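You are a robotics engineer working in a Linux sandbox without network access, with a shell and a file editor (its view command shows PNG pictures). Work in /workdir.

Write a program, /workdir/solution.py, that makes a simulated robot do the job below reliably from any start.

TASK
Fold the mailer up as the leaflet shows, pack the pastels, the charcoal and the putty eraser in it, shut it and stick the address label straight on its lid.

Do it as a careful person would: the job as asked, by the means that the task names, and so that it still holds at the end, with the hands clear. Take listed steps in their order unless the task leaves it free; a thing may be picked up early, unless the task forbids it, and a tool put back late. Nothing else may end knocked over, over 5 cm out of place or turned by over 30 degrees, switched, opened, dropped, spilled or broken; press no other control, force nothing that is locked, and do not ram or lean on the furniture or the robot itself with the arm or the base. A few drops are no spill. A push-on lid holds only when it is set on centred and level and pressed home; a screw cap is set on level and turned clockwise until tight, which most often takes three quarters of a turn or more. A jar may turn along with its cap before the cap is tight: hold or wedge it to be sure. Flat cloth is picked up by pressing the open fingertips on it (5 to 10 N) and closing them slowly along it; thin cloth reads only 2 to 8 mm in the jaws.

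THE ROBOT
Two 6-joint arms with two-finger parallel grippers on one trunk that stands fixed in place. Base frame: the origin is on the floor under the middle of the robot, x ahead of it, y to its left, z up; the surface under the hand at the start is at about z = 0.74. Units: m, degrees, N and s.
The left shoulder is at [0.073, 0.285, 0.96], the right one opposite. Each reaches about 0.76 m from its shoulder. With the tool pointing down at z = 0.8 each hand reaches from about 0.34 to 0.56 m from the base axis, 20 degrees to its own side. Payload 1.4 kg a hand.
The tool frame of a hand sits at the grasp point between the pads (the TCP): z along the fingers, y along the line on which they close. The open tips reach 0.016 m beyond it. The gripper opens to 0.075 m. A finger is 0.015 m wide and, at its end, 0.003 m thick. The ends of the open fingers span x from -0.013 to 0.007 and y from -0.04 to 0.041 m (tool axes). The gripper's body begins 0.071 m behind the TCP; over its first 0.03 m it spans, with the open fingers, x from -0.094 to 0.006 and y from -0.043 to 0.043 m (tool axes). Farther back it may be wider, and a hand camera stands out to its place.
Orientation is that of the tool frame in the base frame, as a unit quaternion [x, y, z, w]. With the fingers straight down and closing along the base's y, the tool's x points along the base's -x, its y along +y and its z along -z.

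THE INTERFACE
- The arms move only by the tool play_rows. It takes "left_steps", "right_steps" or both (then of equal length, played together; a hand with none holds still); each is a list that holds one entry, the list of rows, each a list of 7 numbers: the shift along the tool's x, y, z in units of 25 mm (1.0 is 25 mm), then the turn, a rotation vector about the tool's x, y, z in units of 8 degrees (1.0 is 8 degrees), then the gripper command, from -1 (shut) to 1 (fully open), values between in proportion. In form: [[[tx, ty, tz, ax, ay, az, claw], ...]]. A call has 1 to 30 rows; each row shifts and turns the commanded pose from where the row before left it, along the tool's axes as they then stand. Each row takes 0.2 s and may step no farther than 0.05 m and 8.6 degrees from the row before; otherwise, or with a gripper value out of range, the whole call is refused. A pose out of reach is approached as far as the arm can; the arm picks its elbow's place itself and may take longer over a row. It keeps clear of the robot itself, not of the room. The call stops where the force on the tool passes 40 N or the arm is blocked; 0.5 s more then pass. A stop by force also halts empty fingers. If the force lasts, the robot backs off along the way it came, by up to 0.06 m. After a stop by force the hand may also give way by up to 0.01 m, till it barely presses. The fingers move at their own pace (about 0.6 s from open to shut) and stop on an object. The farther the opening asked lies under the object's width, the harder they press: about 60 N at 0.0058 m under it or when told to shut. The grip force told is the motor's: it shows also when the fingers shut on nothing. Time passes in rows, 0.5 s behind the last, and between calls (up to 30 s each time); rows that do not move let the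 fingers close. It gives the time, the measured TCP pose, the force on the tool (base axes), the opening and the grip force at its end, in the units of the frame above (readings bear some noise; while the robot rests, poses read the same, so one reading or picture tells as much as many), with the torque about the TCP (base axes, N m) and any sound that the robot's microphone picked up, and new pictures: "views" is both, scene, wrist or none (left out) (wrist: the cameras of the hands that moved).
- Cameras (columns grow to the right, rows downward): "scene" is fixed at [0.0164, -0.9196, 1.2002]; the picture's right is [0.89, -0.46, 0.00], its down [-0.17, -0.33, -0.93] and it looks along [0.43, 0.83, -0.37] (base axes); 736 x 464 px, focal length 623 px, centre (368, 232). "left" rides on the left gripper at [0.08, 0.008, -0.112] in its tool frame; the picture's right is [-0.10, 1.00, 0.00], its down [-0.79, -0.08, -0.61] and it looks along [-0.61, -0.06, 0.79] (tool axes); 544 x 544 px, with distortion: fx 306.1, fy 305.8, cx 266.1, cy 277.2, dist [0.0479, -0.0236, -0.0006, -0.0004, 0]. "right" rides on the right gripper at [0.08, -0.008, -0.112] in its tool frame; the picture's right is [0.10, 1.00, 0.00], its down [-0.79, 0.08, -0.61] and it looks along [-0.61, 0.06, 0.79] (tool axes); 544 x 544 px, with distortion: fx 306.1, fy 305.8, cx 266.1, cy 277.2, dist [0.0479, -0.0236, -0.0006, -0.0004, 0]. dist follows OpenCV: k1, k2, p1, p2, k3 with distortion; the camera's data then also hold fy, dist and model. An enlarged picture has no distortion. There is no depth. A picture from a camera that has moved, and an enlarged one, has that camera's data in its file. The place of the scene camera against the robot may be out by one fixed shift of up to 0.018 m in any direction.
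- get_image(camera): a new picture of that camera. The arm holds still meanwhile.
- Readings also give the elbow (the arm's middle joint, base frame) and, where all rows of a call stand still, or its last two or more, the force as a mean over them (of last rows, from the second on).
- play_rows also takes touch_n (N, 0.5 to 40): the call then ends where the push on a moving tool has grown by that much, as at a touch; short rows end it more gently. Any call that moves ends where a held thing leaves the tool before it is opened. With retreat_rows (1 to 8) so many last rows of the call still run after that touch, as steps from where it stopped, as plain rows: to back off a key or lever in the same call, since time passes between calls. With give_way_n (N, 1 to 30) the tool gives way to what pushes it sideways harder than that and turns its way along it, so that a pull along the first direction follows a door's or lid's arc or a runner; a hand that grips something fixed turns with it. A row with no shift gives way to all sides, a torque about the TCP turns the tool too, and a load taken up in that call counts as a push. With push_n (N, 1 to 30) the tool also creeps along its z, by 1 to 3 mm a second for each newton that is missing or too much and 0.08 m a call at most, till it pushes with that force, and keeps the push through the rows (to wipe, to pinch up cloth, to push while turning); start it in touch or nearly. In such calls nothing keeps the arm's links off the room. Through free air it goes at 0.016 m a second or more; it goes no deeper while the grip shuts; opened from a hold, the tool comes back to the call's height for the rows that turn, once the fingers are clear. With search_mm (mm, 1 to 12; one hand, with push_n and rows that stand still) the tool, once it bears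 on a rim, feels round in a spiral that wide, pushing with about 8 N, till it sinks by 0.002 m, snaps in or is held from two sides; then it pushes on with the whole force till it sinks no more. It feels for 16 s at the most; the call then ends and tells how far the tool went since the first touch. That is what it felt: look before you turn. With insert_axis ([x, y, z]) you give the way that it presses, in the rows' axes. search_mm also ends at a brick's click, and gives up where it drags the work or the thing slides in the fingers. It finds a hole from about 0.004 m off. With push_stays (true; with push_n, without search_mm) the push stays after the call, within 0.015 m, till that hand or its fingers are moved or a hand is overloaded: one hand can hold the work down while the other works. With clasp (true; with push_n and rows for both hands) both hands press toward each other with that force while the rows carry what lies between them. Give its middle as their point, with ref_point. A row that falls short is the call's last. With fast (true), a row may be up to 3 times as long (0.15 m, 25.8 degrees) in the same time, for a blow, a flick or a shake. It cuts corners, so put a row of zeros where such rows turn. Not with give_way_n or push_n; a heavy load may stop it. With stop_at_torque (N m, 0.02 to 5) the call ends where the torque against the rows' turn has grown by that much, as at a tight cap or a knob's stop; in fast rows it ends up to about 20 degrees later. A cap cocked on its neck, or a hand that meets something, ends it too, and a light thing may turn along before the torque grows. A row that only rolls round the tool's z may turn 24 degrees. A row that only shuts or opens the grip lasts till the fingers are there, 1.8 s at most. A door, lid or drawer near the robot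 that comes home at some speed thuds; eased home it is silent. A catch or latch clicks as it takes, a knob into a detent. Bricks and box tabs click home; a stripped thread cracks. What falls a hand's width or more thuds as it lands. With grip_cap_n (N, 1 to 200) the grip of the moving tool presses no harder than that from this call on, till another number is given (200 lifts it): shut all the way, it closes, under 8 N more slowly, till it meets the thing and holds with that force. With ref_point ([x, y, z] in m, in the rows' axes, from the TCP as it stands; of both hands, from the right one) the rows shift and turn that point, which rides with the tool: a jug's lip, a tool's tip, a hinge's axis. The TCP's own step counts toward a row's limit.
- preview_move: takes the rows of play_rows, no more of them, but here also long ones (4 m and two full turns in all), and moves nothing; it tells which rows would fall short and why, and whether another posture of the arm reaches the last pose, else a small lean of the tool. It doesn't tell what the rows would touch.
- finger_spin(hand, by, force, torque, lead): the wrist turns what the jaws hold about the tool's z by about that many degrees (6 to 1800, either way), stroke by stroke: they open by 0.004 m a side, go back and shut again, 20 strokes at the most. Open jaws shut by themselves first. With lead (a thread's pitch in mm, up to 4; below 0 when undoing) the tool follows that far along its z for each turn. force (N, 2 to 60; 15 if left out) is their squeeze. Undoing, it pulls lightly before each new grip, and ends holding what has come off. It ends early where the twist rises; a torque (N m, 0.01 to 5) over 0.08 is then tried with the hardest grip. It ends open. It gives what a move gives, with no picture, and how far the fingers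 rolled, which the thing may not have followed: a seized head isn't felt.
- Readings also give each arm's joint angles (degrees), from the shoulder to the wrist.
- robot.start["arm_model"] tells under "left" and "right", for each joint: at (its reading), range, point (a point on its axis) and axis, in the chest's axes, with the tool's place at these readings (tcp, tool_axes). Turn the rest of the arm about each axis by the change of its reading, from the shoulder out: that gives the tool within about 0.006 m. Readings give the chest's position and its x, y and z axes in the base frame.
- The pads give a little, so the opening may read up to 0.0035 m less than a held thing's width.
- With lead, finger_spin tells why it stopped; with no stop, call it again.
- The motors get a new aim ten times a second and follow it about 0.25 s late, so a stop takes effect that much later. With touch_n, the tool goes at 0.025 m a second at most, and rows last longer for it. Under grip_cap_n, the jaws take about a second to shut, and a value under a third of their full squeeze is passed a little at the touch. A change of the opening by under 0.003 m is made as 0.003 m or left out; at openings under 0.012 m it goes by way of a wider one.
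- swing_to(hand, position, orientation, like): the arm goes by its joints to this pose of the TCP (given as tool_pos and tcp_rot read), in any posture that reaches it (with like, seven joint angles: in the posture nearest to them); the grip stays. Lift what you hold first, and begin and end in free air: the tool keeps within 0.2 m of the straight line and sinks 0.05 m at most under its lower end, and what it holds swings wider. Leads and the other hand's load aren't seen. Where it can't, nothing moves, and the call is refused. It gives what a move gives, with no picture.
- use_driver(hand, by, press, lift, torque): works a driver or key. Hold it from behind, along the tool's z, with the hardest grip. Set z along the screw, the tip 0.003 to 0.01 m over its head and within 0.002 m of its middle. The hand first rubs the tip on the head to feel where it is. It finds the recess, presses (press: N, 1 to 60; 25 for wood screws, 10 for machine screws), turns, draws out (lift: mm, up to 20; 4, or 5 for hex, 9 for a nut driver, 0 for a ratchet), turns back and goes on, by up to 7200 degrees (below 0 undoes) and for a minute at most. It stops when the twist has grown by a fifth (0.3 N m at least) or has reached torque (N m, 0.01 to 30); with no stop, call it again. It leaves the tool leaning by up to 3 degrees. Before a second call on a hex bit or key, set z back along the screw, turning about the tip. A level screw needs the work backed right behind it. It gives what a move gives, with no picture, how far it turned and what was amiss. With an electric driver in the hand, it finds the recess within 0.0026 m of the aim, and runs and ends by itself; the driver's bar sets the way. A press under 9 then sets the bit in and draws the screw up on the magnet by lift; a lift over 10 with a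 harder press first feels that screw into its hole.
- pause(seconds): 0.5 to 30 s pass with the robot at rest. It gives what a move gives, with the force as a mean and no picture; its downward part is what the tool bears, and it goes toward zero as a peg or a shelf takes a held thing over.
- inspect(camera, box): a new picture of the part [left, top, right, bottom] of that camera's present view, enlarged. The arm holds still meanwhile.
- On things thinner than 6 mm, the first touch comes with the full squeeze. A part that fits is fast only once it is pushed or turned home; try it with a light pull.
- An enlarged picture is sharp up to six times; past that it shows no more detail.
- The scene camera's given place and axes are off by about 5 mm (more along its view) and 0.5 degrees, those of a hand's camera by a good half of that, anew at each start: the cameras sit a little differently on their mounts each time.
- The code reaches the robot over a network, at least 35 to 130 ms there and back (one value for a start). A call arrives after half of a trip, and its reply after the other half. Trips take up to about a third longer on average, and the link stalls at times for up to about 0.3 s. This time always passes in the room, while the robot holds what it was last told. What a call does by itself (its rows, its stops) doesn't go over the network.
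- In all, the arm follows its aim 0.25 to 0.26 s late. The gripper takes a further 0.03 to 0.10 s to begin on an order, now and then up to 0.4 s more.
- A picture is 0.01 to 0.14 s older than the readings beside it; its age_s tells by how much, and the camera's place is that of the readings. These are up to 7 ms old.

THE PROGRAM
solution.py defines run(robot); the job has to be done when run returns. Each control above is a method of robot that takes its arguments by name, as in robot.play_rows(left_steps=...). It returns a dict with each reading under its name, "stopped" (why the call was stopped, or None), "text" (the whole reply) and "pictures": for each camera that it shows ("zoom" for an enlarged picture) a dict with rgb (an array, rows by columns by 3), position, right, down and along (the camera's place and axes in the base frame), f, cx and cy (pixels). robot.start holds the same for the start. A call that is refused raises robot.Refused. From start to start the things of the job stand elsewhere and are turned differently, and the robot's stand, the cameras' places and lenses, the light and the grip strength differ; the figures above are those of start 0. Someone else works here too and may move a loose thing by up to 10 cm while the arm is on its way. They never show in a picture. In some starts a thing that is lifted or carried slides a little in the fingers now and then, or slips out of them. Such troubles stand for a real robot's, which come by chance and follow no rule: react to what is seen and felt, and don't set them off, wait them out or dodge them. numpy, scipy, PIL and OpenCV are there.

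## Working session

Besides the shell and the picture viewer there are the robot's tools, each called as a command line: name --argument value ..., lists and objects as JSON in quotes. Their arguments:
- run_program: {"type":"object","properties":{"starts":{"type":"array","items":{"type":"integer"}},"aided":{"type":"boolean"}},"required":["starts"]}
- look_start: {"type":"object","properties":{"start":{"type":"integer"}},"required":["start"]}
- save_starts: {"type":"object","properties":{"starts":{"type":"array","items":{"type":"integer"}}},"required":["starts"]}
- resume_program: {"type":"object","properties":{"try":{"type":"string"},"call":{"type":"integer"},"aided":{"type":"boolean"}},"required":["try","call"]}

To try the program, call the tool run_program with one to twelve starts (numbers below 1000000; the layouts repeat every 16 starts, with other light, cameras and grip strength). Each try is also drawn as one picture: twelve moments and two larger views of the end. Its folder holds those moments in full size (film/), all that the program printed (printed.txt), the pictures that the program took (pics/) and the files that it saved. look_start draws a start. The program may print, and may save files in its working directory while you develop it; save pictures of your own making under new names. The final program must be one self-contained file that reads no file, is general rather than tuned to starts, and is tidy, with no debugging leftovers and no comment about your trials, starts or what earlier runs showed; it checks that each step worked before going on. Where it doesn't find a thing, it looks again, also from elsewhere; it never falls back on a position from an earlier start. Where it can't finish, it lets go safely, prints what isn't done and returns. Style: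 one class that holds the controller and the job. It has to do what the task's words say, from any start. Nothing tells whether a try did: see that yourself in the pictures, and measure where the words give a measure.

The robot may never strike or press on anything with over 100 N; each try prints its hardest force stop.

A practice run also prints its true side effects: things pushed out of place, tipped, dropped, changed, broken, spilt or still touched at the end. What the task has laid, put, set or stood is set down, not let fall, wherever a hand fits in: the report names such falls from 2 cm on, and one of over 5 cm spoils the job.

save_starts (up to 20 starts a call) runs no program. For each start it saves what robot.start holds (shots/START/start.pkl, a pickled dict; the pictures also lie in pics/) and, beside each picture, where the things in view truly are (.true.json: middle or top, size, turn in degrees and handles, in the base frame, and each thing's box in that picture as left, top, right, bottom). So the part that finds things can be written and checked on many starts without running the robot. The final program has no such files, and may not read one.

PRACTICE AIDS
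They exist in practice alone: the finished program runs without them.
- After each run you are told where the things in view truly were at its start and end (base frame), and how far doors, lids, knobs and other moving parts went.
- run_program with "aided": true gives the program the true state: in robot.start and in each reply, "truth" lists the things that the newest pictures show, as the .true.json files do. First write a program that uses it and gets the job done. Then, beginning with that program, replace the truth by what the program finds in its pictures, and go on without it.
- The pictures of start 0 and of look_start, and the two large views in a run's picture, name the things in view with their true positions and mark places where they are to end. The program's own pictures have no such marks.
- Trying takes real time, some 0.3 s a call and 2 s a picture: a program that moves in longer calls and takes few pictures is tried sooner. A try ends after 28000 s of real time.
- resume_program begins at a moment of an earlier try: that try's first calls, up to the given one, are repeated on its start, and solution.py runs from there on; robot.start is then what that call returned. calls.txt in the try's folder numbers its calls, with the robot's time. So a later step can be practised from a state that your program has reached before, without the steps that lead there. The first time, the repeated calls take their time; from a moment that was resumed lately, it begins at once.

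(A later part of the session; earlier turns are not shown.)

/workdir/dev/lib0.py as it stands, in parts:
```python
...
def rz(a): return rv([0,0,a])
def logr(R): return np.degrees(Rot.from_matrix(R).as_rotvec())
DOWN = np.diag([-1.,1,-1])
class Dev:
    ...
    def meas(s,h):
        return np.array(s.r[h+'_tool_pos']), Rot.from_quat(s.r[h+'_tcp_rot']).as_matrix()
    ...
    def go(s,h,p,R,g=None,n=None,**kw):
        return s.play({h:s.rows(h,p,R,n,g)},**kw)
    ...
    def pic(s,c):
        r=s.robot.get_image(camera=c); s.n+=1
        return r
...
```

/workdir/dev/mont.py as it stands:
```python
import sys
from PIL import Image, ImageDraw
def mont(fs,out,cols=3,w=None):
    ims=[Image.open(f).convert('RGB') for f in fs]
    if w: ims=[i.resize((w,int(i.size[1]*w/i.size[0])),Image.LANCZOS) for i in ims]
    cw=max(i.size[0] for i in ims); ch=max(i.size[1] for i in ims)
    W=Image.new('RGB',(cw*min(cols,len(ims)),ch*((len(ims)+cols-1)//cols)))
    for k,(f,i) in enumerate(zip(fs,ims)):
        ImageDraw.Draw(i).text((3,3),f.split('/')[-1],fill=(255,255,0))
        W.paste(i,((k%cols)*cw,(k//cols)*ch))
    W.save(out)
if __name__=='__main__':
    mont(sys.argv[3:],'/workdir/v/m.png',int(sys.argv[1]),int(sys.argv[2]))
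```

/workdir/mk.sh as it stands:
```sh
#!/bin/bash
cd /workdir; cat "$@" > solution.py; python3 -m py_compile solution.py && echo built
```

run_program --starts '[11,15,6]' --aided true

```text
start 11: the program ran to its end; ended at 98 s after 89 calls; force stops 0; side effects: none; picture: runs/005_start11/film.png
truly, at the start (base frame, m): mailer middle [0.353, 0.055, 0.741], turned -94.0 degrees; pastels middle [0.438, -0.364, 0.757], turned -88.0 degrees; mailer inside top [0.357, 0.055, 0.743], turned -94.0 degrees; charcoal middle [0.363, -0.362, 0.756], turned -94.0 degrees; putty eraser middle [0.299, -0.371, 0.756], turned -83.0 degrees; label middle [0.398, 0.38, 0.815], turned -90.0 degrees; mailer front wall middle [0.259, 0.062, 0.741], turned to -0.0 degrees (shut 90.0, open 0.0); mailer right inner wall middle [0.339, -0.155, 0.741], turned to 0.0 degrees (shut 90.0, open 0.0); picking board middle [0.373, -0.362, 0.744], turned -91.0 degrees; mailer right wall top middle [0.342, -0.117, 0.741], turned to 0.0 degrees (shut 90.0, open 0.0); mailer right front ear middle [0.252, -0.06, 0.741], turned to -0.0 degrees (shut 90.0, open 0.0); mailer left front ear middle [0.268, 0.183, 0.741], turned to 0.0 degrees (shut 90.0, open 0.0); mailer right outer wall middle [0.344, -0.078, 0.741], turned to -0.0 degrees (shut 90.0, open 0.0); mailer left outer wall middle [0.362, 0.189, 0.741], turned to 0.0 degrees (shut 90.0, open 0.0); mailer back wall middle [0.447, 0.049, 0.741], turned to 0.0 degrees (shut 90.0, open 0.0); mailer left wall top middle [0.364, 0.228, 0.741], turned to 0.0 degrees (shut 90.0, open 0.0)
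truly, at the end (base frame, m): mailer middle [0.353, 0.055, 0.741], turned -94.0 degrees; pastels middle [0.438, -0.364, 0.757], turned -88.0 degrees; mailer inside top [0.357, 0.055, 0.743], turned -94.0 degrees; charcoal middle [0.363, -0.362, 0.756], turned -94.0 degrees; putty eraser middle [0.299, -0.371, 0.756], turned -83.0 degrees; label middle [0.398, 0.38, 0.815], turned -90.0 degrees; label feeder middle [0.424, 0.38, 0.777], turned -90.0 degrees; picking board middle [0.373, -0.362, 0.744], turned -91.0 degrees; mailer left inner wall middle [0.367, 0.266, 0.741], turned to 0.0 degrees (shut 90.0, open 0.0); mailer left wall top middle [0.364, 0.228, 0.741], turned to 0.0 degrees (shut 90.0, open 0.0); mailer left front ear middle [0.268, 0.183, 0.741], turned to 0.0 degrees (shut 90.0, open 0.0); mailer left outer wall middle [0.362, 0.189, 0.741], turned to 0.0 degrees (shut 90.0, open 0.0); mailer right inner wall middle [0.339, -0.155, 0.741], turned to 0.0 degrees (shut 90.0, open 0.0); mailer right wall top middle [0.342, -0.117, 0.741], turned to 0.0 degrees (shut 90.0, open 0.0); mailer left back ear middle [0.454, 0.17, 0.741], turned to 0.0 degrees (shut 90.0, open 0.0); mailer right outer wall middle [0.344, -0.078, 0.741], turned to -0.0 degrees (shut 90.0, open 0.0)
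truly, parts that move: mailer front wall turns from 90 (shut) to 0 (open) degrees: -0 at the start, -0 to -0 on the way, -0 at the end; mailer right inner wall turns from 90 (shut) to 0 (open) degrees: 0 at the start, 0 to 0 on the way, 0 at the end; mailer right wall top turns from 90 (shut) to 0 (open) degrees: 0 at the start, 0 to 0 on the way, 0 at the end; mailer right front ear turns from 90 (shut) to 0 (open) degrees: -0 at the start, -0 to -0 on the way, -0 at the end; mailer left front ear turns from 90 (shut) to 0 (open) degrees: 0 at the start, 0 to 0 on the way, 0 at the end; mailer right outer wall turns from 90 (shut) to 0 (open) degrees: -0 at the start, -0 to -0 on the way, -0 at the end; mailer left outer wall turns from 90 (shut) to 0 (open) degrees: 0 at the start, 0 to 0 on the way, 0 at the end; mailer back wall turns from 90 (shut) to 0 (open) degrees: 0 at the start, 0 to 0 on the way, 0 at the end

start 15: the program ran to its end; ended at 96 s after 89 calls; force stops 0; side effects: none; picture: runs/005_start15/film.png
truly, at the start (base frame, m): mailer middle [0.332, 0.062, 0.741], turned -100.0 degrees; pastels middle [0.384, -0.338, 0.757], turned -84.0 degrees; mailer inside top [0.336, 0.062, 0.743], turned -100.0 degrees; charcoal middle [0.309, -0.342, 0.756], turned -90.0 degrees; putty eraser middle [0.245, -0.356, 0.756], turned -79.0 degrees; label middle [0.298, 0.38, 0.815], turned -90.0 degrees; mailer right inner wall middle [0.294, -0.145, 0.741], turned to 0.0 degrees (shut 90.0, open 0.0); mailer front wall middle [0.24, 0.08, 0.741], turned to 0.0 degrees (shut 90.0, open 0.0); mailer left outer wall middle [0.357, 0.194, 0.741], turned to -0.0 degrees (shut 90.0, open 0.0); mailer right wall top middle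 [0.301, -0.108, 0.741], turned to 0.0 degrees (shut 90.0, open 0.0); mailer left front ear middle [0.263, 0.199, 0.741], turned to -0.0 degrees (shut 90.0, open 0.0); mailer back wall middle [0.425, 0.045, 0.741], turned to -0.0 degrees (shut 90.0, open 0.0); picking board middle [0.319, -0.342, 0.744], turned -87.0 degrees; mailer left wall top middle [0.364, 0.232, 0.741], turned to 0.0 degrees (shut 90.0, open 0.0); mailer left back ear middle [0.446, 0.165, 0.741], turned to 0.0 degrees (shut 90.0, open 0.0); mailer right outer wall middle [0.308, -0.069, 0.741], turned to -0.0 degrees (shut 90.0, open 0.0)
truly, at the end (base frame, m): mailer middle [0.332, 0.062, 0.741], turned -100.0 degrees; pastels middle [0.384, -0.338, 0.757], turned -84.0 degrees; mailer inside top [0.336, 0.062, 0.743], turned -100.0 degrees; charcoal middle [0.309, -0.342, 0.756], turned -90.0 degrees; putty eraser middle [0.245, -0.356, 0.756], turned -79.0 degrees; label middle [0.298, 0.38, 0.815], turned -90.0 degrees; label feeder middle [0.324, 0.38, 0.777], turned -90.0 degrees; picking board middle [0.319, -0.342, 0.744], turned -87.0 degrees; mailer left inner wall middle [0.37, 0.27, 0.741], turned to 0.0 degrees (shut 90.0, open 0.0); mailer left wall top middle [0.364, 0.232, 0.741], turned to 0.0 degrees (shut 90.0, open 0.0); mailer left front ear middle [0.263, 0.199, 0.741], turned to -0.0 degrees (shut 90.0, open 0.0); mailer left outer wall middle [0.357, 0.194, 0.741], turned to -0.0 degrees (shut 90.0, open 0.0); mailer right inner wall middle [0.294, -0.145, 0.741], turned to 0.0 degrees (shut 90.0, open 0.0); mailer leaflet middle [0.579, -0.335, 0.873], turned -90.0 degrees; mailer left back ear middle [0.446, 0.165, 0.741], turned to 0.0 degrees (shut 90.0, open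 0.0); mailer right wall top middle [0.301, -0.108, 0.741], turned to 0.0 degrees (shut 90.0, open 0.0)
truly, parts that move: mailer right inner wall turns from 90 (shut) to 0 (open) degrees: 0 at the start, 0 to 0 on the way, 0 at the end; mailer front wall turns from 90 (shut) to 0 (open) degrees: 0 at the start, 0 to 0 on the way, 0 at the end; mailer left outer wall turns from 90 (shut) to 0 (open) degrees: -0 at the start, -0 to -0 on the way, -0 at the end; mailer right wall top turns from 90 (shut) to 0 (open) degrees: 0 at the start, 0 to 0 on the way, 0 at the end; mailer left front ear turns from 90 (shut) to 0 (open) degrees: -0 at the start, -0 to -0 on the way, -0 at the end; mailer back wall turns from 90 (shut) to 0 (open) degrees: -0 at the start, -0 to -0 on the way, -0 at the end; mailer left wall top turns from 90 (shut) to 0 (open) degrees: 0 at the start, 0 to 0 on the way, 0 at the end; mailer left back ear turns from 90 (shut) to 0 (open) degrees: 0 at the start, 0 to 0 on the way, 0 at the end

start 6: the program ran to its end; ended at 104 s after 89 calls; force stops 0; side effects: none; picture: runs/005_start6/film.png
truly, at the start (base frame, m): mailer middle [0.304, 0.042, 0.741], turned -73.0 degrees; pastels middle [0.426, -0.358, 0.757], turned -91.0 degrees; mailer inside top [0.308, 0.043, 0.743], turned -73.0 degrees; charcoal middle [0.351, -0.353, 0.756], turned -97.0 degrees; putty eraser middle [0.286, -0.359, 0.756], turned -86.0 degrees; label middle [0.348, 0.43, 0.815], turned -90.0 degrees; picking board middle [0.361, -0.354, 0.744], turned -94.0 degrees; mailer right inner wall middle [0.367, -0.16, 0.741], turned to 0.0 degrees (shut 90.0, open 0.0); mailer front wall middle [0.214, 0.014, 0.741], turned to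 0.0 degrees (shut 90.0, open 0.0); mailer right wall top middle [0.356, -0.123, 0.741], turned to 0.0 degrees (shut 90.0, open 0.0); mailer left outer wall middle [0.264, 0.17, 0.741], turned to -0.0 degrees (shut 90.0, open 0.0); mailer left front ear middle [0.179, 0.13, 0.741], turned to -0.0 degrees (shut 90.0, open 0.0); mailer back wall middle [0.394, 0.07, 0.741], turned to -0.0 degrees (shut 90.0, open 0.0); mailer right outer wall middle [0.344, -0.086, 0.741], turned to -0.0 degrees (shut 90.0, open 0.0); mailer left wall top middle [0.252, 0.207, 0.741], turned to 0.0 degrees (shut 90.0, open 0.0); mailer left back ear middle [0.357, 0.186, 0.741], turned to 0.0 degrees (shut 90.0, open 0.0)
truly, at the end (base frame, m): mailer middle [0.304, 0.042, 0.741], turned -73.0 degrees; pastels middle [0.426, -0.358, 0.757], turned -91.0 degrees; mailer inside top [0.308, 0.043, 0.743], turned -73.0 degrees; charcoal middle [0.351, -0.353, 0.756], turned -97.0 degrees; putty eraser middle [0.286, -0.359, 0.756], turned -86.0 degrees; label middle [0.348, 0.43, 0.815], turned -90.0 degrees; label feeder middle [0.374, 0.43, 0.777], turned -90.0 degrees; picking board middle [0.361, -0.354, 0.744], turned -94.0 degrees; mailer left inner wall middle [0.241, 0.243, 0.741], turned to 0.0 degrees (shut 90.0, open 0.0); mailer left wall top middle [0.252, 0.207, 0.741], turned to 0.0 degrees (shut 90.0, open 0.0); mailer left back ear middle [0.357, 0.186, 0.741], turned to 0.0 degrees (shut 90.0, open 0.0); mailer left outer wall middle [0.264, 0.17, 0.741], turned to -0.0 degrees (shut 90.0, open 0.0); mailer right inner wall middle [0.367, -0.16, 0.741], turned to 0.0 degrees (shut 90.0, open 0.0); mailer left lid wing middle [0.449, 0.206, 0.741], turned to 0.0 degrees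 (shut 90.0, open 0.0); mailer right wall top middle [0.356, -0.123, 0.741], turned to 0.0 degrees (shut 90.0, open 0.0); mailer right front ear middle [0.251, -0.102, 0.741], turned to -0.0 degrees (shut 90.0, open 0.0)
truly, parts that move: mailer right inner wall turns from 90 (shut) to 0 (open) degrees: 0 at the start, 0 to 0 on the way, 0 at the end; mailer front wall turns from 90 (shut) to 0 (open) degrees: 0 at the start, 0 to 0 on the way, 0 at the end; mailer right wall top turns from 90 (shut) to 0 (open) degrees: 0 at the start, 0 to 0 on the way, 0 at the end; mailer left outer wall turns from 90 (shut) to 0 (open) degrees: -0 at the start, -0 to -0 on the way, -0 at the end; mailer left front ear turns from 90 (shut) to 0 (open) degrees: -0 at the start, -0 to -0 on the way, -0 at the end; mailer back wall turns from 90 (shut) to 0 (open) degrees: -0 at the start, -0 to -0 on the way, -0 at the end; mailer right outer wall turns from 90 (shut) to 0 (open) degrees: -0 at the start, -0 to -0 on the way, -0 at the end; mailer left wall top turns from 90 (shut) to 0 (open) degrees: 0 at the start, 0 to 0 on the way, 0 at the end
```

```bash
cd /workdir; ls -la runs/*/cal.pkl
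```

```text
-rw-r--r-- 1 agent agent 27748013 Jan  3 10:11 runs/005_start11/cal.pkl
-rw-r--r-- 1 agent agent 27747996 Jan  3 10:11 runs/005_start15/cal.pkl
-rw-r--r-- 1 agent agent 27748081 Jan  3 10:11 runs/005_start6/cal.pkl
```

```bash
cd /workdir; cat > dev/e.py <<'E'
def run(robot):
    d=Dev(robot); S=robot.start
    sc=S['pictures']['scene']
    def px(p):
        v=np.array(p)-sc['position']; z=v@sc['along']; return np.array([v@sc['right'],v@sc['down']])/z*sc['f']+[sc['cx'],sc['cy']],sc['f']/z
    def swing(h,p,R):
        d.r=robot.swing_to(hand=h,position=list(map(float,p)),orientation=list(map(float,Rot.from_matrix(R).as_quat()))); d.cmd[h]=(np.array(p),R)
    def shot():
        c,k=px(d.meas('right')[0]+[0,0,0.09]); w=0.14*k
        robot.inspect(camera='scene',box=[int(max(0,c[0]-w*1.58)),int(max(0,c[1]-w)),int(min(736,c[0]+w*1.58)),int(c[1]+w)])
    swing('left',[0.3,0.33,0.97],DOWN)
    p=np.array([0.33,-0.27,0.86])
    v=p-sc['position']; az=np.degrees(np.arctan2(v[1],v[0]))
    for a,g in((az-90,1),(az-180,1),(az-180,-1),(az,1)):
        d.go('right',p,rz(a)@DOWN,g=g); d.go('right',p,rz(a)@DOWN,n=4); shot()
    swing('right',[0.33,-0.1,0.9],DOWN)
    for g in (1,0,-1):
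        d.go('right',*d.cmd['right'],g=g,n=5); print(d.r['right_finger_gap']); robot.get_image(camera='right')
E
./mk.sh dev/lib0.py dev/e.py
```

```text
built
```

run_program --starts '[7]'

```text
start 7: the program ran to its end; ended at 21 s after 20 calls; force stops 0; side effects: none; picture: runs/006_start7/film.png
truly, at the start (base frame, m): mailer middle [0.454, -0.063, 0.741], turned -57.0 degrees; pastels middle [0.541, -0.469, 0.757], turned -108.0 degrees; mailer inside top [0.458, -0.061, 0.743], turned -57.0 degrees; charcoal middle [0.471, -0.442, 0.756], turned -114.0 degrees; putty eraser middle [0.408, -0.429, 0.756], turned -103.0 degrees; label middle [0.448, 0.33, 0.815], turned -90.0 degrees; picking board middle [0.48, -0.446, 0.744], turned -111.0 degrees; label feeder middle [0.474, 0.33, 0.777], turned -90.0 degrees; mailer right front ear middle [0.442, -0.215, 0.741], turned to -0.0 degrees (shut 90.0, open 0.0); folded orange t-shirt middle [0.472, 0.535, 0.771], turned -89.0 degrees; folded orange t-shirt middle [0.481, 0.528, 0.75], turned -91.0 degrees; mailer right inner wall middle [0.569, -0.24, 0.741], turned to 0.0 degrees (shut 90.0, open 0.0); mailer right wall top middle [0.548, -0.208, 0.741], turned to 0.0 degrees (shut 90.0, open 0.0); mailer front wall middle [0.375, -0.114, 0.741], turned to 0.0 degrees (shut 90.0, open 0.0); mailer right outer wall middle [0.527, -0.175, 0.741], turned to -0.0 degrees (shut 90.0, open 0.0); mailer left inner wall middle [0.34, 0.115, 0.741], turned to 0.0 degrees (shut 90.0, open 0.0)
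truly, at the end (base frame, m): mailer middle [0.454, -0.063, 0.741], turned -57.0 degrees; pastels middle [0.541, -0.469, 0.757], turned -108.0 degrees; mailer inside top [0.458, -0.061, 0.743], turned -57.0 degrees; charcoal middle [0.471, -0.442, 0.756], turned -114.0 degrees; putty eraser middle [0.408, -0.429, 0.756], turned -103.0 degrees; label middle [0.448, 0.33, 0.815], turned -90.0 degrees; mailer front wall middle [0.375, -0.114, 0.741], turned to 0.0 degrees (shut 90.0, open 0.0); mailer left front ear middle [0.31, -0.011, 0.741], turned to -0.0 degrees (shut 90.0, open 0.0); mailer right front ear middle [0.442, -0.215, 0.741], turned to -0.0 degrees (shut 90.0, open 0.0); mailer left outer wall middle [0.382, 0.05, 0.741], turned to -0.0 degrees (shut 90.0, open 0.0); mailer left wall top middle [0.361, 0.083, 0.741], turned to 0.0 degrees (shut 90.0, open 0.0); mailer right outer wall middle [0.527, -0.175, 0.741], turned to -0.0 degrees (shut 90.0, open 0.0); label feeder middle [0.474, 0.33, 0.777], turned -90.0 degrees; mailer left inner wall middle [0.34, 0.115, 0.741], turned to 0.0 degrees (shut 90.0, open 0.0); mailer back wall middle [0.534, -0.012, 0.741], turned to -0.0 degrees (shut 90.0, open 0.0); mailer left back ear middle [0.467, 0.09, 0.741], turned to 0.0 degrees (shut 90.0, open 0.0)
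truly, parts that move: mailer right front ear turns from 90 (shut) to 0 (open) degrees: -0 at the start, -0 to -0 on the way, -0 at the end; mailer right inner wall turns from 90 (shut) to 0 (open) degrees: 0 at the start, 0 to 0 on the way, 0 at the end; mailer right wall top turns from 90 (shut) to 0 (open) degrees: 0 at the start, 0 to 0 on the way, 0 at the end; mailer front wall turns from 90 (shut) to 0 (open) degrees: 0 at the start, 0 to 0 on the way, 0 at the end; mailer right outer wall turns from 90 (shut) to 0 (open) degrees: -0 at the start, -0 to -0 on the way, -0 at the end; mailer left inner wall turns from 90 (shut) to 0 (open) degrees: 0 at the start, 0 to 0 on the way, 0 at the end; mailer left wall top turns from 90 (shut) to 0 (open) degrees: 0 at the start, 0 to 0 on the way, 0 at the end; mailer left front ear turns from 90 (shut) to 0 (open) degrees: -0 at the start, -0 to -0 on the way, -0 at the end
0.0745
0.0374
0.0
```

```bash
cd /workdir; ls runs/006_start7/pics/*.png; python3 dev/mont.py 2 0 $(ls runs/006_start7/pics/*zoom.png)
```

```text
runs/006_start7/pics/000_left.png
runs/006_start7/pics/000_right.png
runs/006_start7/pics/000_scene.png
runs/006_start7/pics/004_zoom.png
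runs/006_start7/pics/008_zoom.png
runs/006_start7/pics/011_zoom.png
runs/006_start7/pics/015_zoom.png
runs/006_start7/pics/018_right.png
runs/006_start7/pics/021_right.png
runs/006_start7/pics/023_right.png
```

View /workdir/v/m.png

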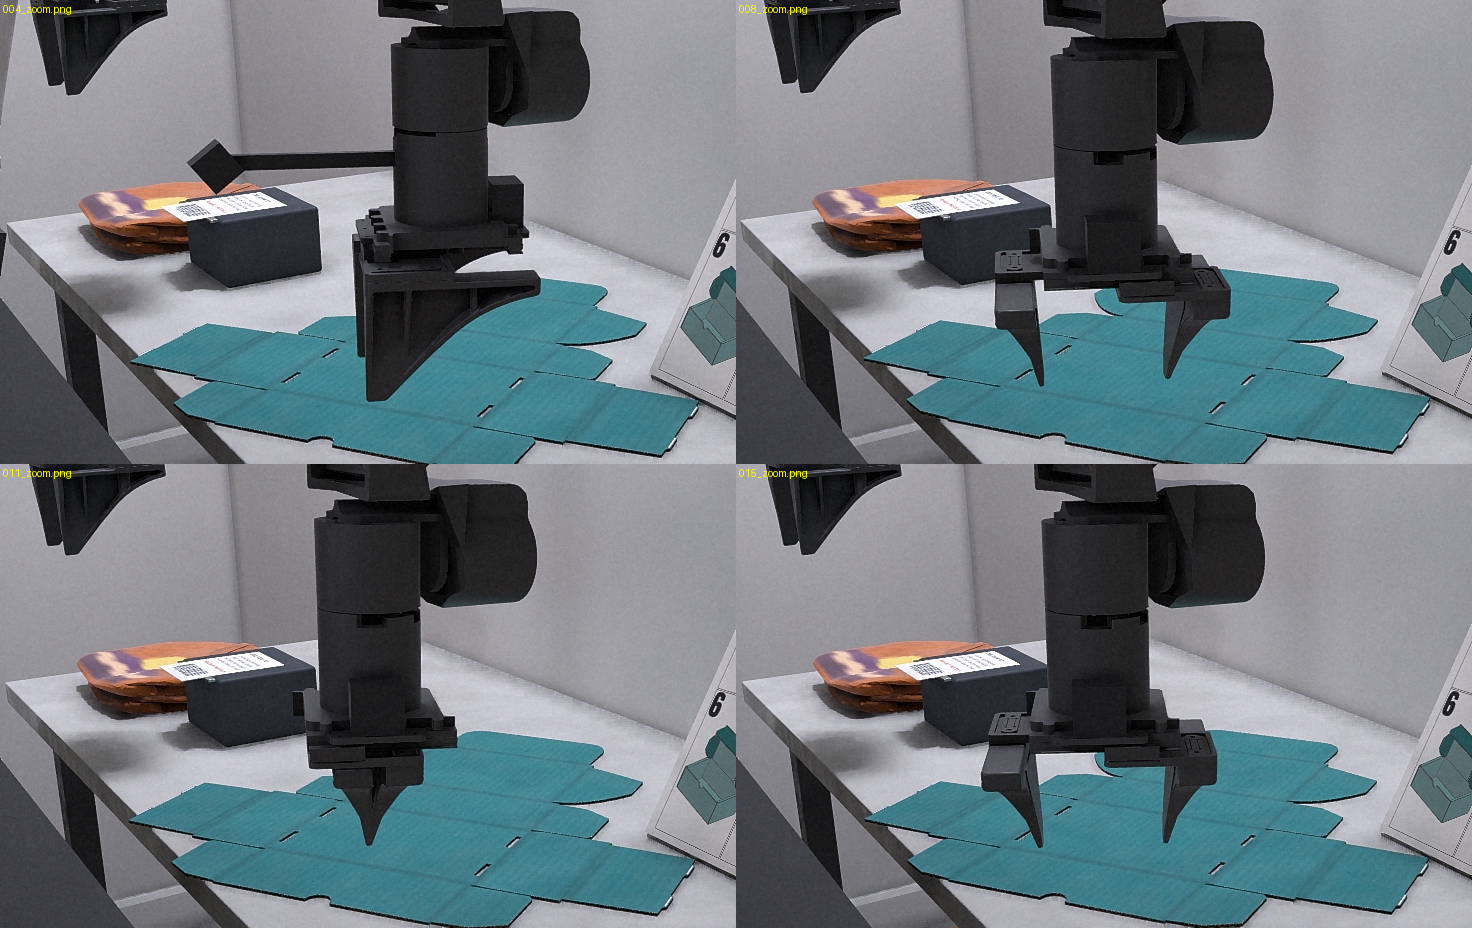

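```bash
cd /workdir; python3 - <<'E'
import cv2,json,numpy as np
D='runs/006_start7/pics/'
out=[]
for n,x0 in (('018_right',130),('018_right',310),('023_right',220)):
    j=json.load(open(D+n+'.json')); K=np.array([[j['f'],0,j['cx']],[0,j['fy'],j['cy']],[0,0,1]])
    im=cv2.undistort(cv2.imread(D+n+'.png'),K,np.array(j['dist']))
    c=cv2.resize(np.clip((im[220:330,x0:x0+90]/255.)**0.55*255,0,255).astype('u1'),None,fx=5,fy=5,interpolation=cv2.INTER_CUBIC)
    for g in range(0,90,10): cv2.putText(c,str(x0+g),(g*5,10),0,0.35,(0,0,255)); cv2.line(c,(g*5+2,0),(g*5+2,600),(0,255,255),1)
    for g in range(0,110,10): cv2.putText(c,str(220+g),(0,g*5),0,0.35,(0,0,255)); cv2.line(c,(0,g*5+2),(600,g*5+2),(0,255,255),1)
    out.append(c)
print(j)
cv2.imwrite('v/m.png',np.hstack(out))
import pickle
from scipy.spatial.transform import Rotation as Rot
for s in (0,1,2):
  S=pickle.load(open(f'shots/{s}/start.pkl','rb'))
  for h in ('left','right'):
    p=S['pictures'][h]; R=Rot.from_quat(S[h+'_tcp_rot']).as_matrix()
    print(h,np.round(R.T@(p['position']-S[h+'_tool_pos']),4),np.round(R.T@np.c_[p['right'],p['down'],p['along']],3).T.ravel(),p['f'],p['cx'],p['cy'],p['dist'])
E
```

```text
{'position': [0.25, -0.1065, 1.0128], 'right': [-0.0909, 0.9959, 0.0038], 'down': [0.7907, 0.0698, 0.6081], 'along': [0.6054, 0.0583, -0.7938], 'f': 306.1, 'cx': 266.1, 'cy': 277.2, 'fy': 305.8, 'dist': [0.0479, -0.0236, -0.0006, -0.0004, 0], 'model': 'radial', 'age_s': 0.021}
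left [ 0.0798  0.007  -0.1122] [-0.098  0.995 -0.001 -0.786 -0.078 -0.613 -0.61  -0.059  0.79 ] 306.1 266.1 277.2 [ 0.0479 -0.0236 -0.0006 -0.0004  0.    ]
right [ 0.0792 -0.0072 -0.113 ] [ 0.098  0.995 -0.    -0.787  0.077 -0.612 -0.609  0.06   0.791] 306.1 266.1 277.2 [ 0.0479 -0.0236 -0.0006 -0.0004  0.    ]
left [ 0.0795  0.0073 -0.1121] [-0.097  0.995  0.002 -0.788 -0.076 -0.611 -0.608 -0.061  0.791] 306.1 266.1 277.2 [ 0.0479 -0.0236 -0.0006 -0.0004  0.    ]
right [ 0.0793 -0.0071 -0.113 ] [ 0.099  0.995  0.    -0.789  0.079 -0.61  -0.607  0.06   0.793] 306.1 266.1 277.2 [ 0.0479 -0.0236 -0.0006 -0.0004  0.    ]
left [ 0.0794  0.0073 -0.1119] [-0.098  0.995 -0.002 -0.786 -0.078 -0.613 -0.61  -0.058  0.79 ] 306.1 266.1 277.2 [ 0.0479 -0.0236 -0.0006 -0.0004  0.    ]
right [ 0.0792 -0.0069 -0.1128] [ 0.098  0.995  0.    -0.787  0.077 -0.612 -0.609  0.06   0.791] 306.1 266.1 277.2 [ 0.0479 -0.0236 -0.0006 -0.0004  0.    ]
```

View /workdir/v/m.png

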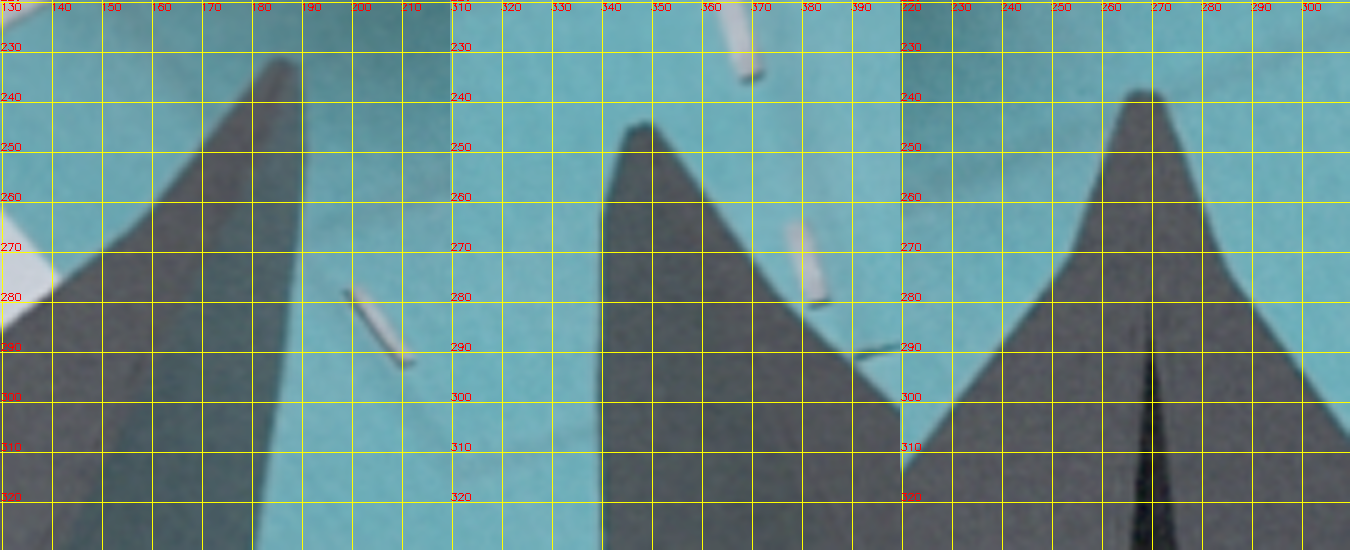

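```bash
cd /workdir; cat > dev/vis0.py <<'E'
def pose(p=(0,0,0),R=np.eye(3)):
    T=np.eye(4); T[:3,:3]=R; T[:3,3]=p; return T
def inv(T): return pose(-T[:3,:3].T@T[:3,3],T[:3,:3].T)
def app(T,P): return np.asarray(P)@T[:3,:3].T+T[:3,3]
def tw(v): return pose(v[:3],cv2.Rodrigues(np.array(v[3:6],float))[0])
def untw(T): return np.r_[T[:3,3],Rot.from_matrix(T[:3,:3]).as_rotvec()]
CARD=0.0015
def _panels():
    mir=lambda h:h+[(-x,y) for x,y in h[::-1]]
    P={'base':(None,None,None,mir([(98.3,-59),(98.3,59)])),
       'front':('base',(0,-59),(-1,0),mir([(0,-118.5),(7.5,-121.5),(10.7,-129.3),(95,-129.3),(95,-59)])[:-1]),
       'back':('base',(0,59),(1,0),mir([(95,59),(95,129),(87,129),(87,130.1)])),
       'lid':('back',(0,130.1),(1,0),mir([(87,130.1),(87,244.6)])),
       'tuck':('lid',(0,244.6),(1,0),mir([(81,244.6),(80.5,287),(78.5,297),(73,304.5),(66,308.3),(58,309.3)]))}
    ear=[(95,61.5),(145.5,61.5),(149.2,65),(149.2,111),(123.5,125),(95,126.5)]
    for s,n in((1,'R'),(-1,'L')):
        f=lambda h:[(s*x,y) for x,y in h]
        P['fear'+n]=('front',(95*s,0),(0,-s),f([(x,-y) for x,y in ear]))
        P['bear'+n]=('back',(95*s,0),(0,-s),f(ear))
        P['outer'+n]=('base',(98.3*s,0),(0,-s),f([(98.3,-60),(169.3,-60),(169.3,60),(98.3,60)]))
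        P['top'+n]=('outer'+n,(169.3*s,0),(0,-s),f([(169.3,-56),(176,-55.8),(176,55.8),(169.3,56)]))
        P['inner'+n]=('top'+n,(176*s,0),(0,-s),f([(176,-55.8),(244,-53),(244,53),(176,55.8)]))
        P['wing'+n]=('lid',(87.1*s,0),(0,-s),f([(87.1,131),(97,132.5),(107,137),(117,144),(127,153),(137,166),(147.3,181),(147.3,218),(87.1,237.5)]))
    out={}
    for k,(par,pt,ax,poly) in P.items():
        poly=np.array(poly,float)/1000
        if np.sum(poly[:,0]*np.roll(poly[:,1],-1)-poly[:,1]*np.roll(poly[:,0],-1))<0: poly=poly[::-1]
        out[k]=(par,None if pt is None else np.array([pt[0]/1000,pt[1]/1000,CARD/2]),None if ax is None else np.array([*ax,0.]),poly)
    return out
PANELS=_panels()
def panel_poses(ang):
    T={}
    for k,(par,pt,ax,_) in PANELS.items():
        if par is None: T[k]=np.eye(4); continue
        R=cv2.Rodrigues(ax*np.radians(ang.get(k,0.)))[0]
        T[k]=T[par]@pose(pt-R@pt,R)
    return T
SLOTS=[np.array([(sx*x,sy*y) for x,y in((89,18.5),(93.5,18.5),(93.5,43),(89,43))][::-sx*sy])/1000 for sx in(1,-1) for sy in(1,-1)]
def inside(poly,Q):
    a=poly; b=np.roll(poly,-1,0); x=Q[:,0,None]; y=Q[:,1,None]
    c=((a[:,1]>y)!=(b[:,1]>y))&(x<(b[:,0]-a[:,0])*(y-a[:,1])/(b[:,1]-a[:,1]+1e-12)+a[:,0])
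    return c.sum(1)%2==1
def outline(poly,step):
    P=[];N=[]
    for a,b in zip(poly,np.roll(poly,-1,0)):
        L=np.linalg.norm(b-a); n=int(round((L-0.002)/step))
        for i in range(n):
            P.append(a+(b-a)*(0.001+(L-0.002)*(i+.5)/n)/L); N.append([(b-a)[1]/L,-(b-a)[0]/L])
    return np.array(P),np.array(N)
def flat_edges(step=0.005):
    P=[];N=[]
    for k,(_,_,_,poly) in PANELS.items():
        p,n=outline(poly,step)
        free=~np.any([inside(v[3],p+n*d) for v in PANELS.values() for d in (0.0005,0.005)],0)
        P.append(p[free]);N.append(n[free])
    for s in SLOTS:
        p,n=outline(s,step/2); P.append(p);N.append(n)
    P=np.vstack(P);N=np.vstack(N)
    return np.c_[P,np.full(len(P),CARD)],np.c_[-N[:,1],N[:,0],0*N[:,0]],np.c_[N,0*N[:,0]]
class View:
    def __init__(s,pic):
        s.K=np.array([[pic['f'],0,pic['cx']],[0,pic.get('fy',pic['f']),pic['cy']],[0,0,1]])
        s.rgb=np.array(pic['rgb']); s.ok=np.ones(s.rgb.shape[:2],'u1')
        if 'dist' in pic:
            s.rgb=cv2.undistort(s.rgb,s.K,np.array(pic['dist'],float)); s.ok=cv2.undistort(s.ok*255,s.K,np.array(pic['dist'],float))>250; s.ok=s.ok.astype('u1')
        s.T=pose(pic['position'],Rot.from_matrix(np.c_[pic['right'],pic['down'],pic['along']]).as_matrix())
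        f=s.rgb.astype('f4'); b=cv2.GaussianBlur(f,(0,0),1.5).reshape(-1,3)
        sat=(b.max(1)-b.min(1))/(b.max(1)+1); g=b[(sat<0.3)&(b.max(1)>25)]
        g=g[g[:,1]>=np.percentile(g[:,1],50)]
        w=np.median(g/g[:,1:2],0); s.f=f/w.astype('f4')
        s.chroma=(s.f[...,1]+s.f[...,2])/2-s.f[...,0]; s.grey=s.f.mean(2)
        s.teal=cv2.GaussianBlur(s.chroma,(0,0),1)/(cv2.GaussianBlur(s.f[...,1],(0,0),1)+12)
    def px(s,C): return C[:,:2]/np.maximum(C[:,2:],1e-3)*s.K[[0,1],[0,1]]+s.K[:2,2]
def samp(im,uv):
    uv=np.asarray(uv,'f4'); return cv2.remap(im,uv[...,0].reshape(len(uv),-1),uv[...,1].reshape(len(uv),-1),cv2.INTER_LINEAR,borderValue=0).reshape(uv.shape[:-1]+im.shape[2:])
FING=np.array([[0.005,0,0.016],[0.005,0.002,0.0155],[0.0055,0.0065,-0.012],[0.006,0.025,-0.071],[-0.004,0,0.0155],[-0.04,0,-0.03],[-0.092,0,-0.06],[0.006,0,-0.078],[0.006,0.026,-0.082]])
def self_mask(v,mount,gap,grow=5):
    m=np.zeros(v.ok.shape,'u1'); Ti=inv(mount)
    for s in(1,-1):
        F=(FING+[0,gap/2,0])*[1,s,1]
        for idx in([0,1,2,4,5,7],[2,3,5,6,7,8]):
            cv2.fillConvexPoly(m,cv2.convexHull(v.px(app(Ti,F[idx])).astype('i4')),1)
    B=np.array([[0.007,y,z] for y in(-0.047,0.047) for z in(-0.07,-0.125)])
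    cv2.fillConvexPoly(m,cv2.convexHull(v.px(app(Ti,B)).astype('i4')),1)
    return cv2.dilate(m,np.ones((2*grow+1,)*2,'u1'))
def find_steps(im,uv,n,reach,sign=-1):
    k=np.arange(-reach-2,reach+2.01,0.5); t=np.c_[-n[:,1],n[:,0]]
    pr=sum(samp(im,uv[:,None]+k[None,:,None]*n[:,None]+o*t[:,None]) for o in(-1.2,0,1.2))/3
    ker=np.array([-1,-2,-2.5,-1.7,0,1.7,2.5,2,1],'f4')/7.2
    d=cv2.filter2D(pr,-1,ker[None])[:,3:-3]; k=k[3:-3]
    d=np.abs(d) if sign==0 else d*sign
    pk=(d[:,1:-1]>=d[:,:-2])&(d[:,1:-1]>=d[:,2:])
    sc=np.where(pk,d[:,1:-1]*np.exp(-0.5*(k[1:-1]/(reach*1.0))**2),-1e9)
    i=sc.argmax(1)+1; r=np.arange(len(i)); a,b,c=d[r,i-1],d[r,i],d[r,i+1]
    return k[i]+np.clip(0.25*(a-c)/(a-2*b+c-1e-9),-.25,.25),np.where(sc.max(1)>0,b,0)
def normals(v,C,Ct,Co):
    uv=v.px(C); t=v.px(C+0.001*Ct)-uv; n=np.c_[t[:,1],-t[:,0]]; n/=np.linalg.norm(n,axis=1)[:,None]+1e-12
    return uv,n*np.sign(((v.px(C+0.001*Co)-uv)*n).sum(1)+1e-12)[:,None]
FE=flat_edges()
def find_flat(v,Tc,valid):
    S=250; gx,gy=np.meshgrid(np.arange(-0.15,1.0,1/S),np.arange(-0.55,0.65,1/S))
    C=app(inv(Tc),np.stack([gx,gy,0*gx+0.7415],-1).reshape(-1,3)); uv=v.px(C).reshape(*gx.shape,2); uv[(C[:,2]<0.02).reshape(gx.shape)]=-9
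    ok=samp(valid.astype('f4'),uv)>0.9; t=samp(v.teal,uv)>0.25
    E=np.where(ok,np.where(t,1.,-1.),0).astype('f4'); best=[]
    for a in range(-150,-29,3):
        R=rz(a)[:2,:2]; m=np.zeros((170,170),'u1')
        for p in PANELS.values(): cv2.fillPoly(m,[np.round((p[3]@R.T*S+85)*16).astype('i4')],1,shift=4)
        r=cv2.matchTemplate(E,m.astype('f4'),cv2.TM_CCORR); _,mx,_,l=cv2.minMaxLoc(r)
        best.append((mx,gx[l[1]+85,l[0]+85],gy[l[1]+85,l[0]+85],a))
    mx,x,y,a=max(best)
    return pose([x,y,0.74],rz(a)),mx/max((ok&t).sum(),1)
def fit_flat(v,Tcm,valid,dbg=None,reaches=(25,18,12,8,5,3,2,2)):
    P,Tg,O=FE; Ti=inv(Tcm); piv=np.array([0,0,0.15])
    for reach in reaches:
        C=app(Ti,P); uv,n=normals(v,C,Tg@Ti[:3,:3].T,O@Ti[:3,:3].T)
        vis=(C[:,2]>0.03)&(samp(valid.astype('f4'),uv[:,None])[:,0]>0.99)
        off,st=find_steps(v.chroma,uv,n,reach); tgt=uv+off[:,None]*n
        use=vis&(st>5)&(samp(valid.astype('f4'),tgt[:,None])[:,0]>0.99)&(samp(v.teal,(tgt-3*n)[:,None])[:,0]>0.2)
        for it in range(4):
            C=app(Ti,P[use]); r=((v.px(C)-tgt[use])*n[use]).sum(1)
            g=np.c_[n[use]*v.K[0,0]/C[:,2:],-(n[use]*C[:,:2]).sum(1)*v.K[0,0]/C[:,2]**2]
            J=np.c_[g,np.cross(C,g)]; w=1/(1+(r/(0.25*reach))**2)**(1 if reach>4 else 2)
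            H=J.T@(J*w[:,None]); Ti=tw(-np.linalg.solve(H+np.diag([1e4]*3+[1e3]*3)*reach**2/4,J.T@(w*r)))@Ti
    if dbg is not None:
        uv=v.px(app(Ti,P))
        for p,u in zip(uv[vis],use[vis]): cv2.circle(dbg,tuple(np.round(p).astype(int)),1,(255,255,0) if u else (255,0,0),-1)
    return inv(Ti),H,(np.abs(r)<1).sum()/max(vis.sum(),1),np.sqrt((w*r*r).sum()/w.sum()),(P[use],Tg[use],tgt[use],n[use],r)
E
cat > dev/cal1.py <<'E'
exec(open('/workdir/dev/lib0.py').read()); exec(open('/workdir/dev/vis0.py').read())
MOUNT={h:pose([0.0795,0.0072*s,-0.1125],Rot.from_matrix(np.array([[-0.098*s,0.995,0],[-0.787,-0.0775*s,-0.612],[-0.609,-0.06*s,0.791]]).T).as_matrix()) for h,s in(('left',1),('right',-1))}
if __name__=='__main__':
  res=[];ims=[]
  for st in (11,15,6):
    D=pickle.load(open(f'runs/005_start{st}/cal.pkl','rb')); x,y,a=np.load('dev/poses.npy')[st]; Tm=pose([x,y,0.74],rz(a))
    for e in D['data']:
        h=e['h']; v=View(e['pic']); m=self_mask(v,MOUNT[h],e['r'][h+'_finger_gap']); valid=cv2.erode(v.ok,np.ones((5,5),'u1'),borderValue=0)&(1-m)
        t0=time.time(); T0,sc=find_flat(v,v.T,valid); dbg=v.rgb.copy()
        Tcm,H,fr,rms,ob=fit_flat(v,inv(T0)@v.T,valid,dbg)
        Tt=Tm@Tcm@inv(MOUNT[h]); Tr=v.T@inv(MOUNT[h])
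        if st==11: print(h,'sc %.2f fr %.2f rms %.2f'%(sc,fr,rms),np.round((Tt[:3,3]-Tr[:3,3])*1000,1),np.round(logr(Tt[:3,:3]@Tr[:3,:3].T),1),'%.2fs'%(time.time()-t0))
        dbg[cv2.morphologyEx(m,cv2.MORPH_GRADIENT,np.ones((2,2)))>0]=(255,0,255); ims.append(dbg)
        res.append(dict(st=st,h=h,Tcm=Tcm,H=H,fr=fr,ob=ob,K=v.K,Tc=v.T,**{k:e[k] for k in('cmd','qc','qprev','q1','r')}))
  print(np.round([r['fr'] for r in res],2))
  pickle.dump(res,open('dev/cal1.pkl','wb'))
  cv2.imwrite('v/m.png',np.hstack([ims[i] for i in (0,1,16)])[...,::-1])
E
python3 dev/cal1.py
```

```text
left sc 0.91 fr 0.97 rms 0.23 [-0.4 -6.1  1.8] [-3.   0.6  2.8] 0.12s
left sc 0.90 fr 0.96 rms 0.21 [-2.3 -5.9 -0.5] [-2.1  0.6  4. ] 0.20s
left sc 0.96 fr 0.90 rms 0.23 [-6.4 -7.5 -9.5] [-3.  -0.6  4.6] 0.22s
left sc 0.94 fr 0.95 rms 0.22 [-5.5 -5.6 -6. ] [-1.8 -0.6  4.6] 0.24s
left sc 0.93 fr 0.95 rms 0.18 [  0.5  -5.4 -10.8] [-2.7 -1.4  5. ] 0.22s
left sc 0.95 fr 0.91 rms 0.21 [-5.2 -5.8 -2. ] [-2.5  0.1  3.9] 0.12s
left sc 0.96 fr 0.85 rms 0.22 [ -5.7  -4.5 -10.1] [-3.4 -1.5  4.3] 0.20s
left sc 0.96 fr 0.86 rms 0.23 [ -5.8  -5.1 -12.1] [-2.8 -2.3  4.3] 0.17s
left sc 0.90 fr 0.95 rms 0.21 [-5.8 -7.3 -4.4] [-3.2 -0.   3.9] 0.21s
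left sc 0.97 fr 0.94 rms 0.18 [ 0.9 -5.9 -6.4] [-1.6 -0.3  4.4] 0.21s
left sc 0.96 fr 0.91 rms 0.22 [-5.7 -5.4 -4.8] [-1.5 -0.4  4.5] 0.21s
left sc 0.91 fr 0.96 rms 0.24 [ 2.2 -1.4 -9. ] [-3.  -1.9  4.8] 0.27s
left sc 0.93 fr 0.94 rms 0.18 [ 2.4 -4.6 -7.4] [-1.5 -0.7  4.6] 0.24s
left sc 0.96 fr 0.97 rms 0.17 [ -6.4  -5.2 -10.2] [-1.6 -1.5  5.1] 0.22s
right sc 0.92 fr 0.92 rms 0.20 [ 2.  -5.5 -9.4] [-2.2  0.1  0.9] 0.22s
right sc 0.92 fr 0.94 rms 0.24 [-2.1 -3.4 -9.1] [-1.9 -0.1  1.3] 0.21s
right sc 0.91 fr 0.92 rms 0.21 [-1.7 -3.1 -7.7] [-1.1 -0.3  0.8] 0.21s
right sc 0.93 fr 0.90 rms 0.23 [-2.6 -2.9 -7.1] [-0.7 -0.2  0.6] 0.34s
right sc 0.93 fr 0.89 rms 0.20 [ 0.4 -5.4 -8.7] [-1.9  0.1  1.2] 0.30s
right sc 0.94 fr 0.91 rms 0.24 [ 0.8 -6.3 -8.7] [-1.9 -0.   0.9] 0.22s
right sc 0.93 fr 0.90 rms 0.24 [ 1.1 -5.6 -7.9] [-2.2 -0.   1.2] 0.21s
right sc 0.88 fr 0.93 rms 0.23 [ 2.4 -6.3 -9. ] [-2.3  0.2  0.9] 0.31s
right sc 0.95 fr 0.93 rms 0.26 [-0.9 -5.  -7.6] [-1.4  0.   1. ] 0.35s
right sc 0.97 fr 0.92 rms 0.19 [-0.5 -6.9 -8.8] [-1.7  0.1  0.8] 0.15s
right sc 0.89 fr 0.99 rms 0.24 [ 3.5 -6.2 -9.5] [-2.4  0.2  0.8] 0.17s
right sc 0.94 fr 0.97 rms 0.20 [-2.1 -3.4 -7.8] [-1.5 -0.3  1. ] 0.18s
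right sc 0.96 fr 0.95 rms 0.19 [ 2.3 -3.9 -6.5] [-0.9  0.2  0.9] 0.15s
right sc 0.93 fr 0.93 rms 0.20 [-1.9 -2.7 -6.9] [-1.   0.   0.9] 0.21s
[0.97 0.96 0.9  0.95 0.95 0.91 0.85 0.86 0.95 0.94 0.91 0.96 0.94 0.97 0.92 0.94 0.92 0.9  0.89 0.91 0.9  0.93 0.93 0.92 0.99 0.97 0.95 0.93 0.96 0.96 0.92
 0.95 0.92 0.94 0.84 0.9  0.84 0.92 0.92 0.92 0.93 0.98 0.9  0.9  0.87 0.91 0.93 0.87 0.84 0.9  0.92 0.95 0.91 0.97 0.91 0.97 0.89 0.9  0.89 0.89 0.9  0.8
 0.74 0.96 0.93 0.87 0.93 0.88 0.88 0.96 0.94 0.98 0.99 0.99 0.96 0.91 0.93 0.9  0.9  0.94 0.94 0.92 0.98 0.93]
```

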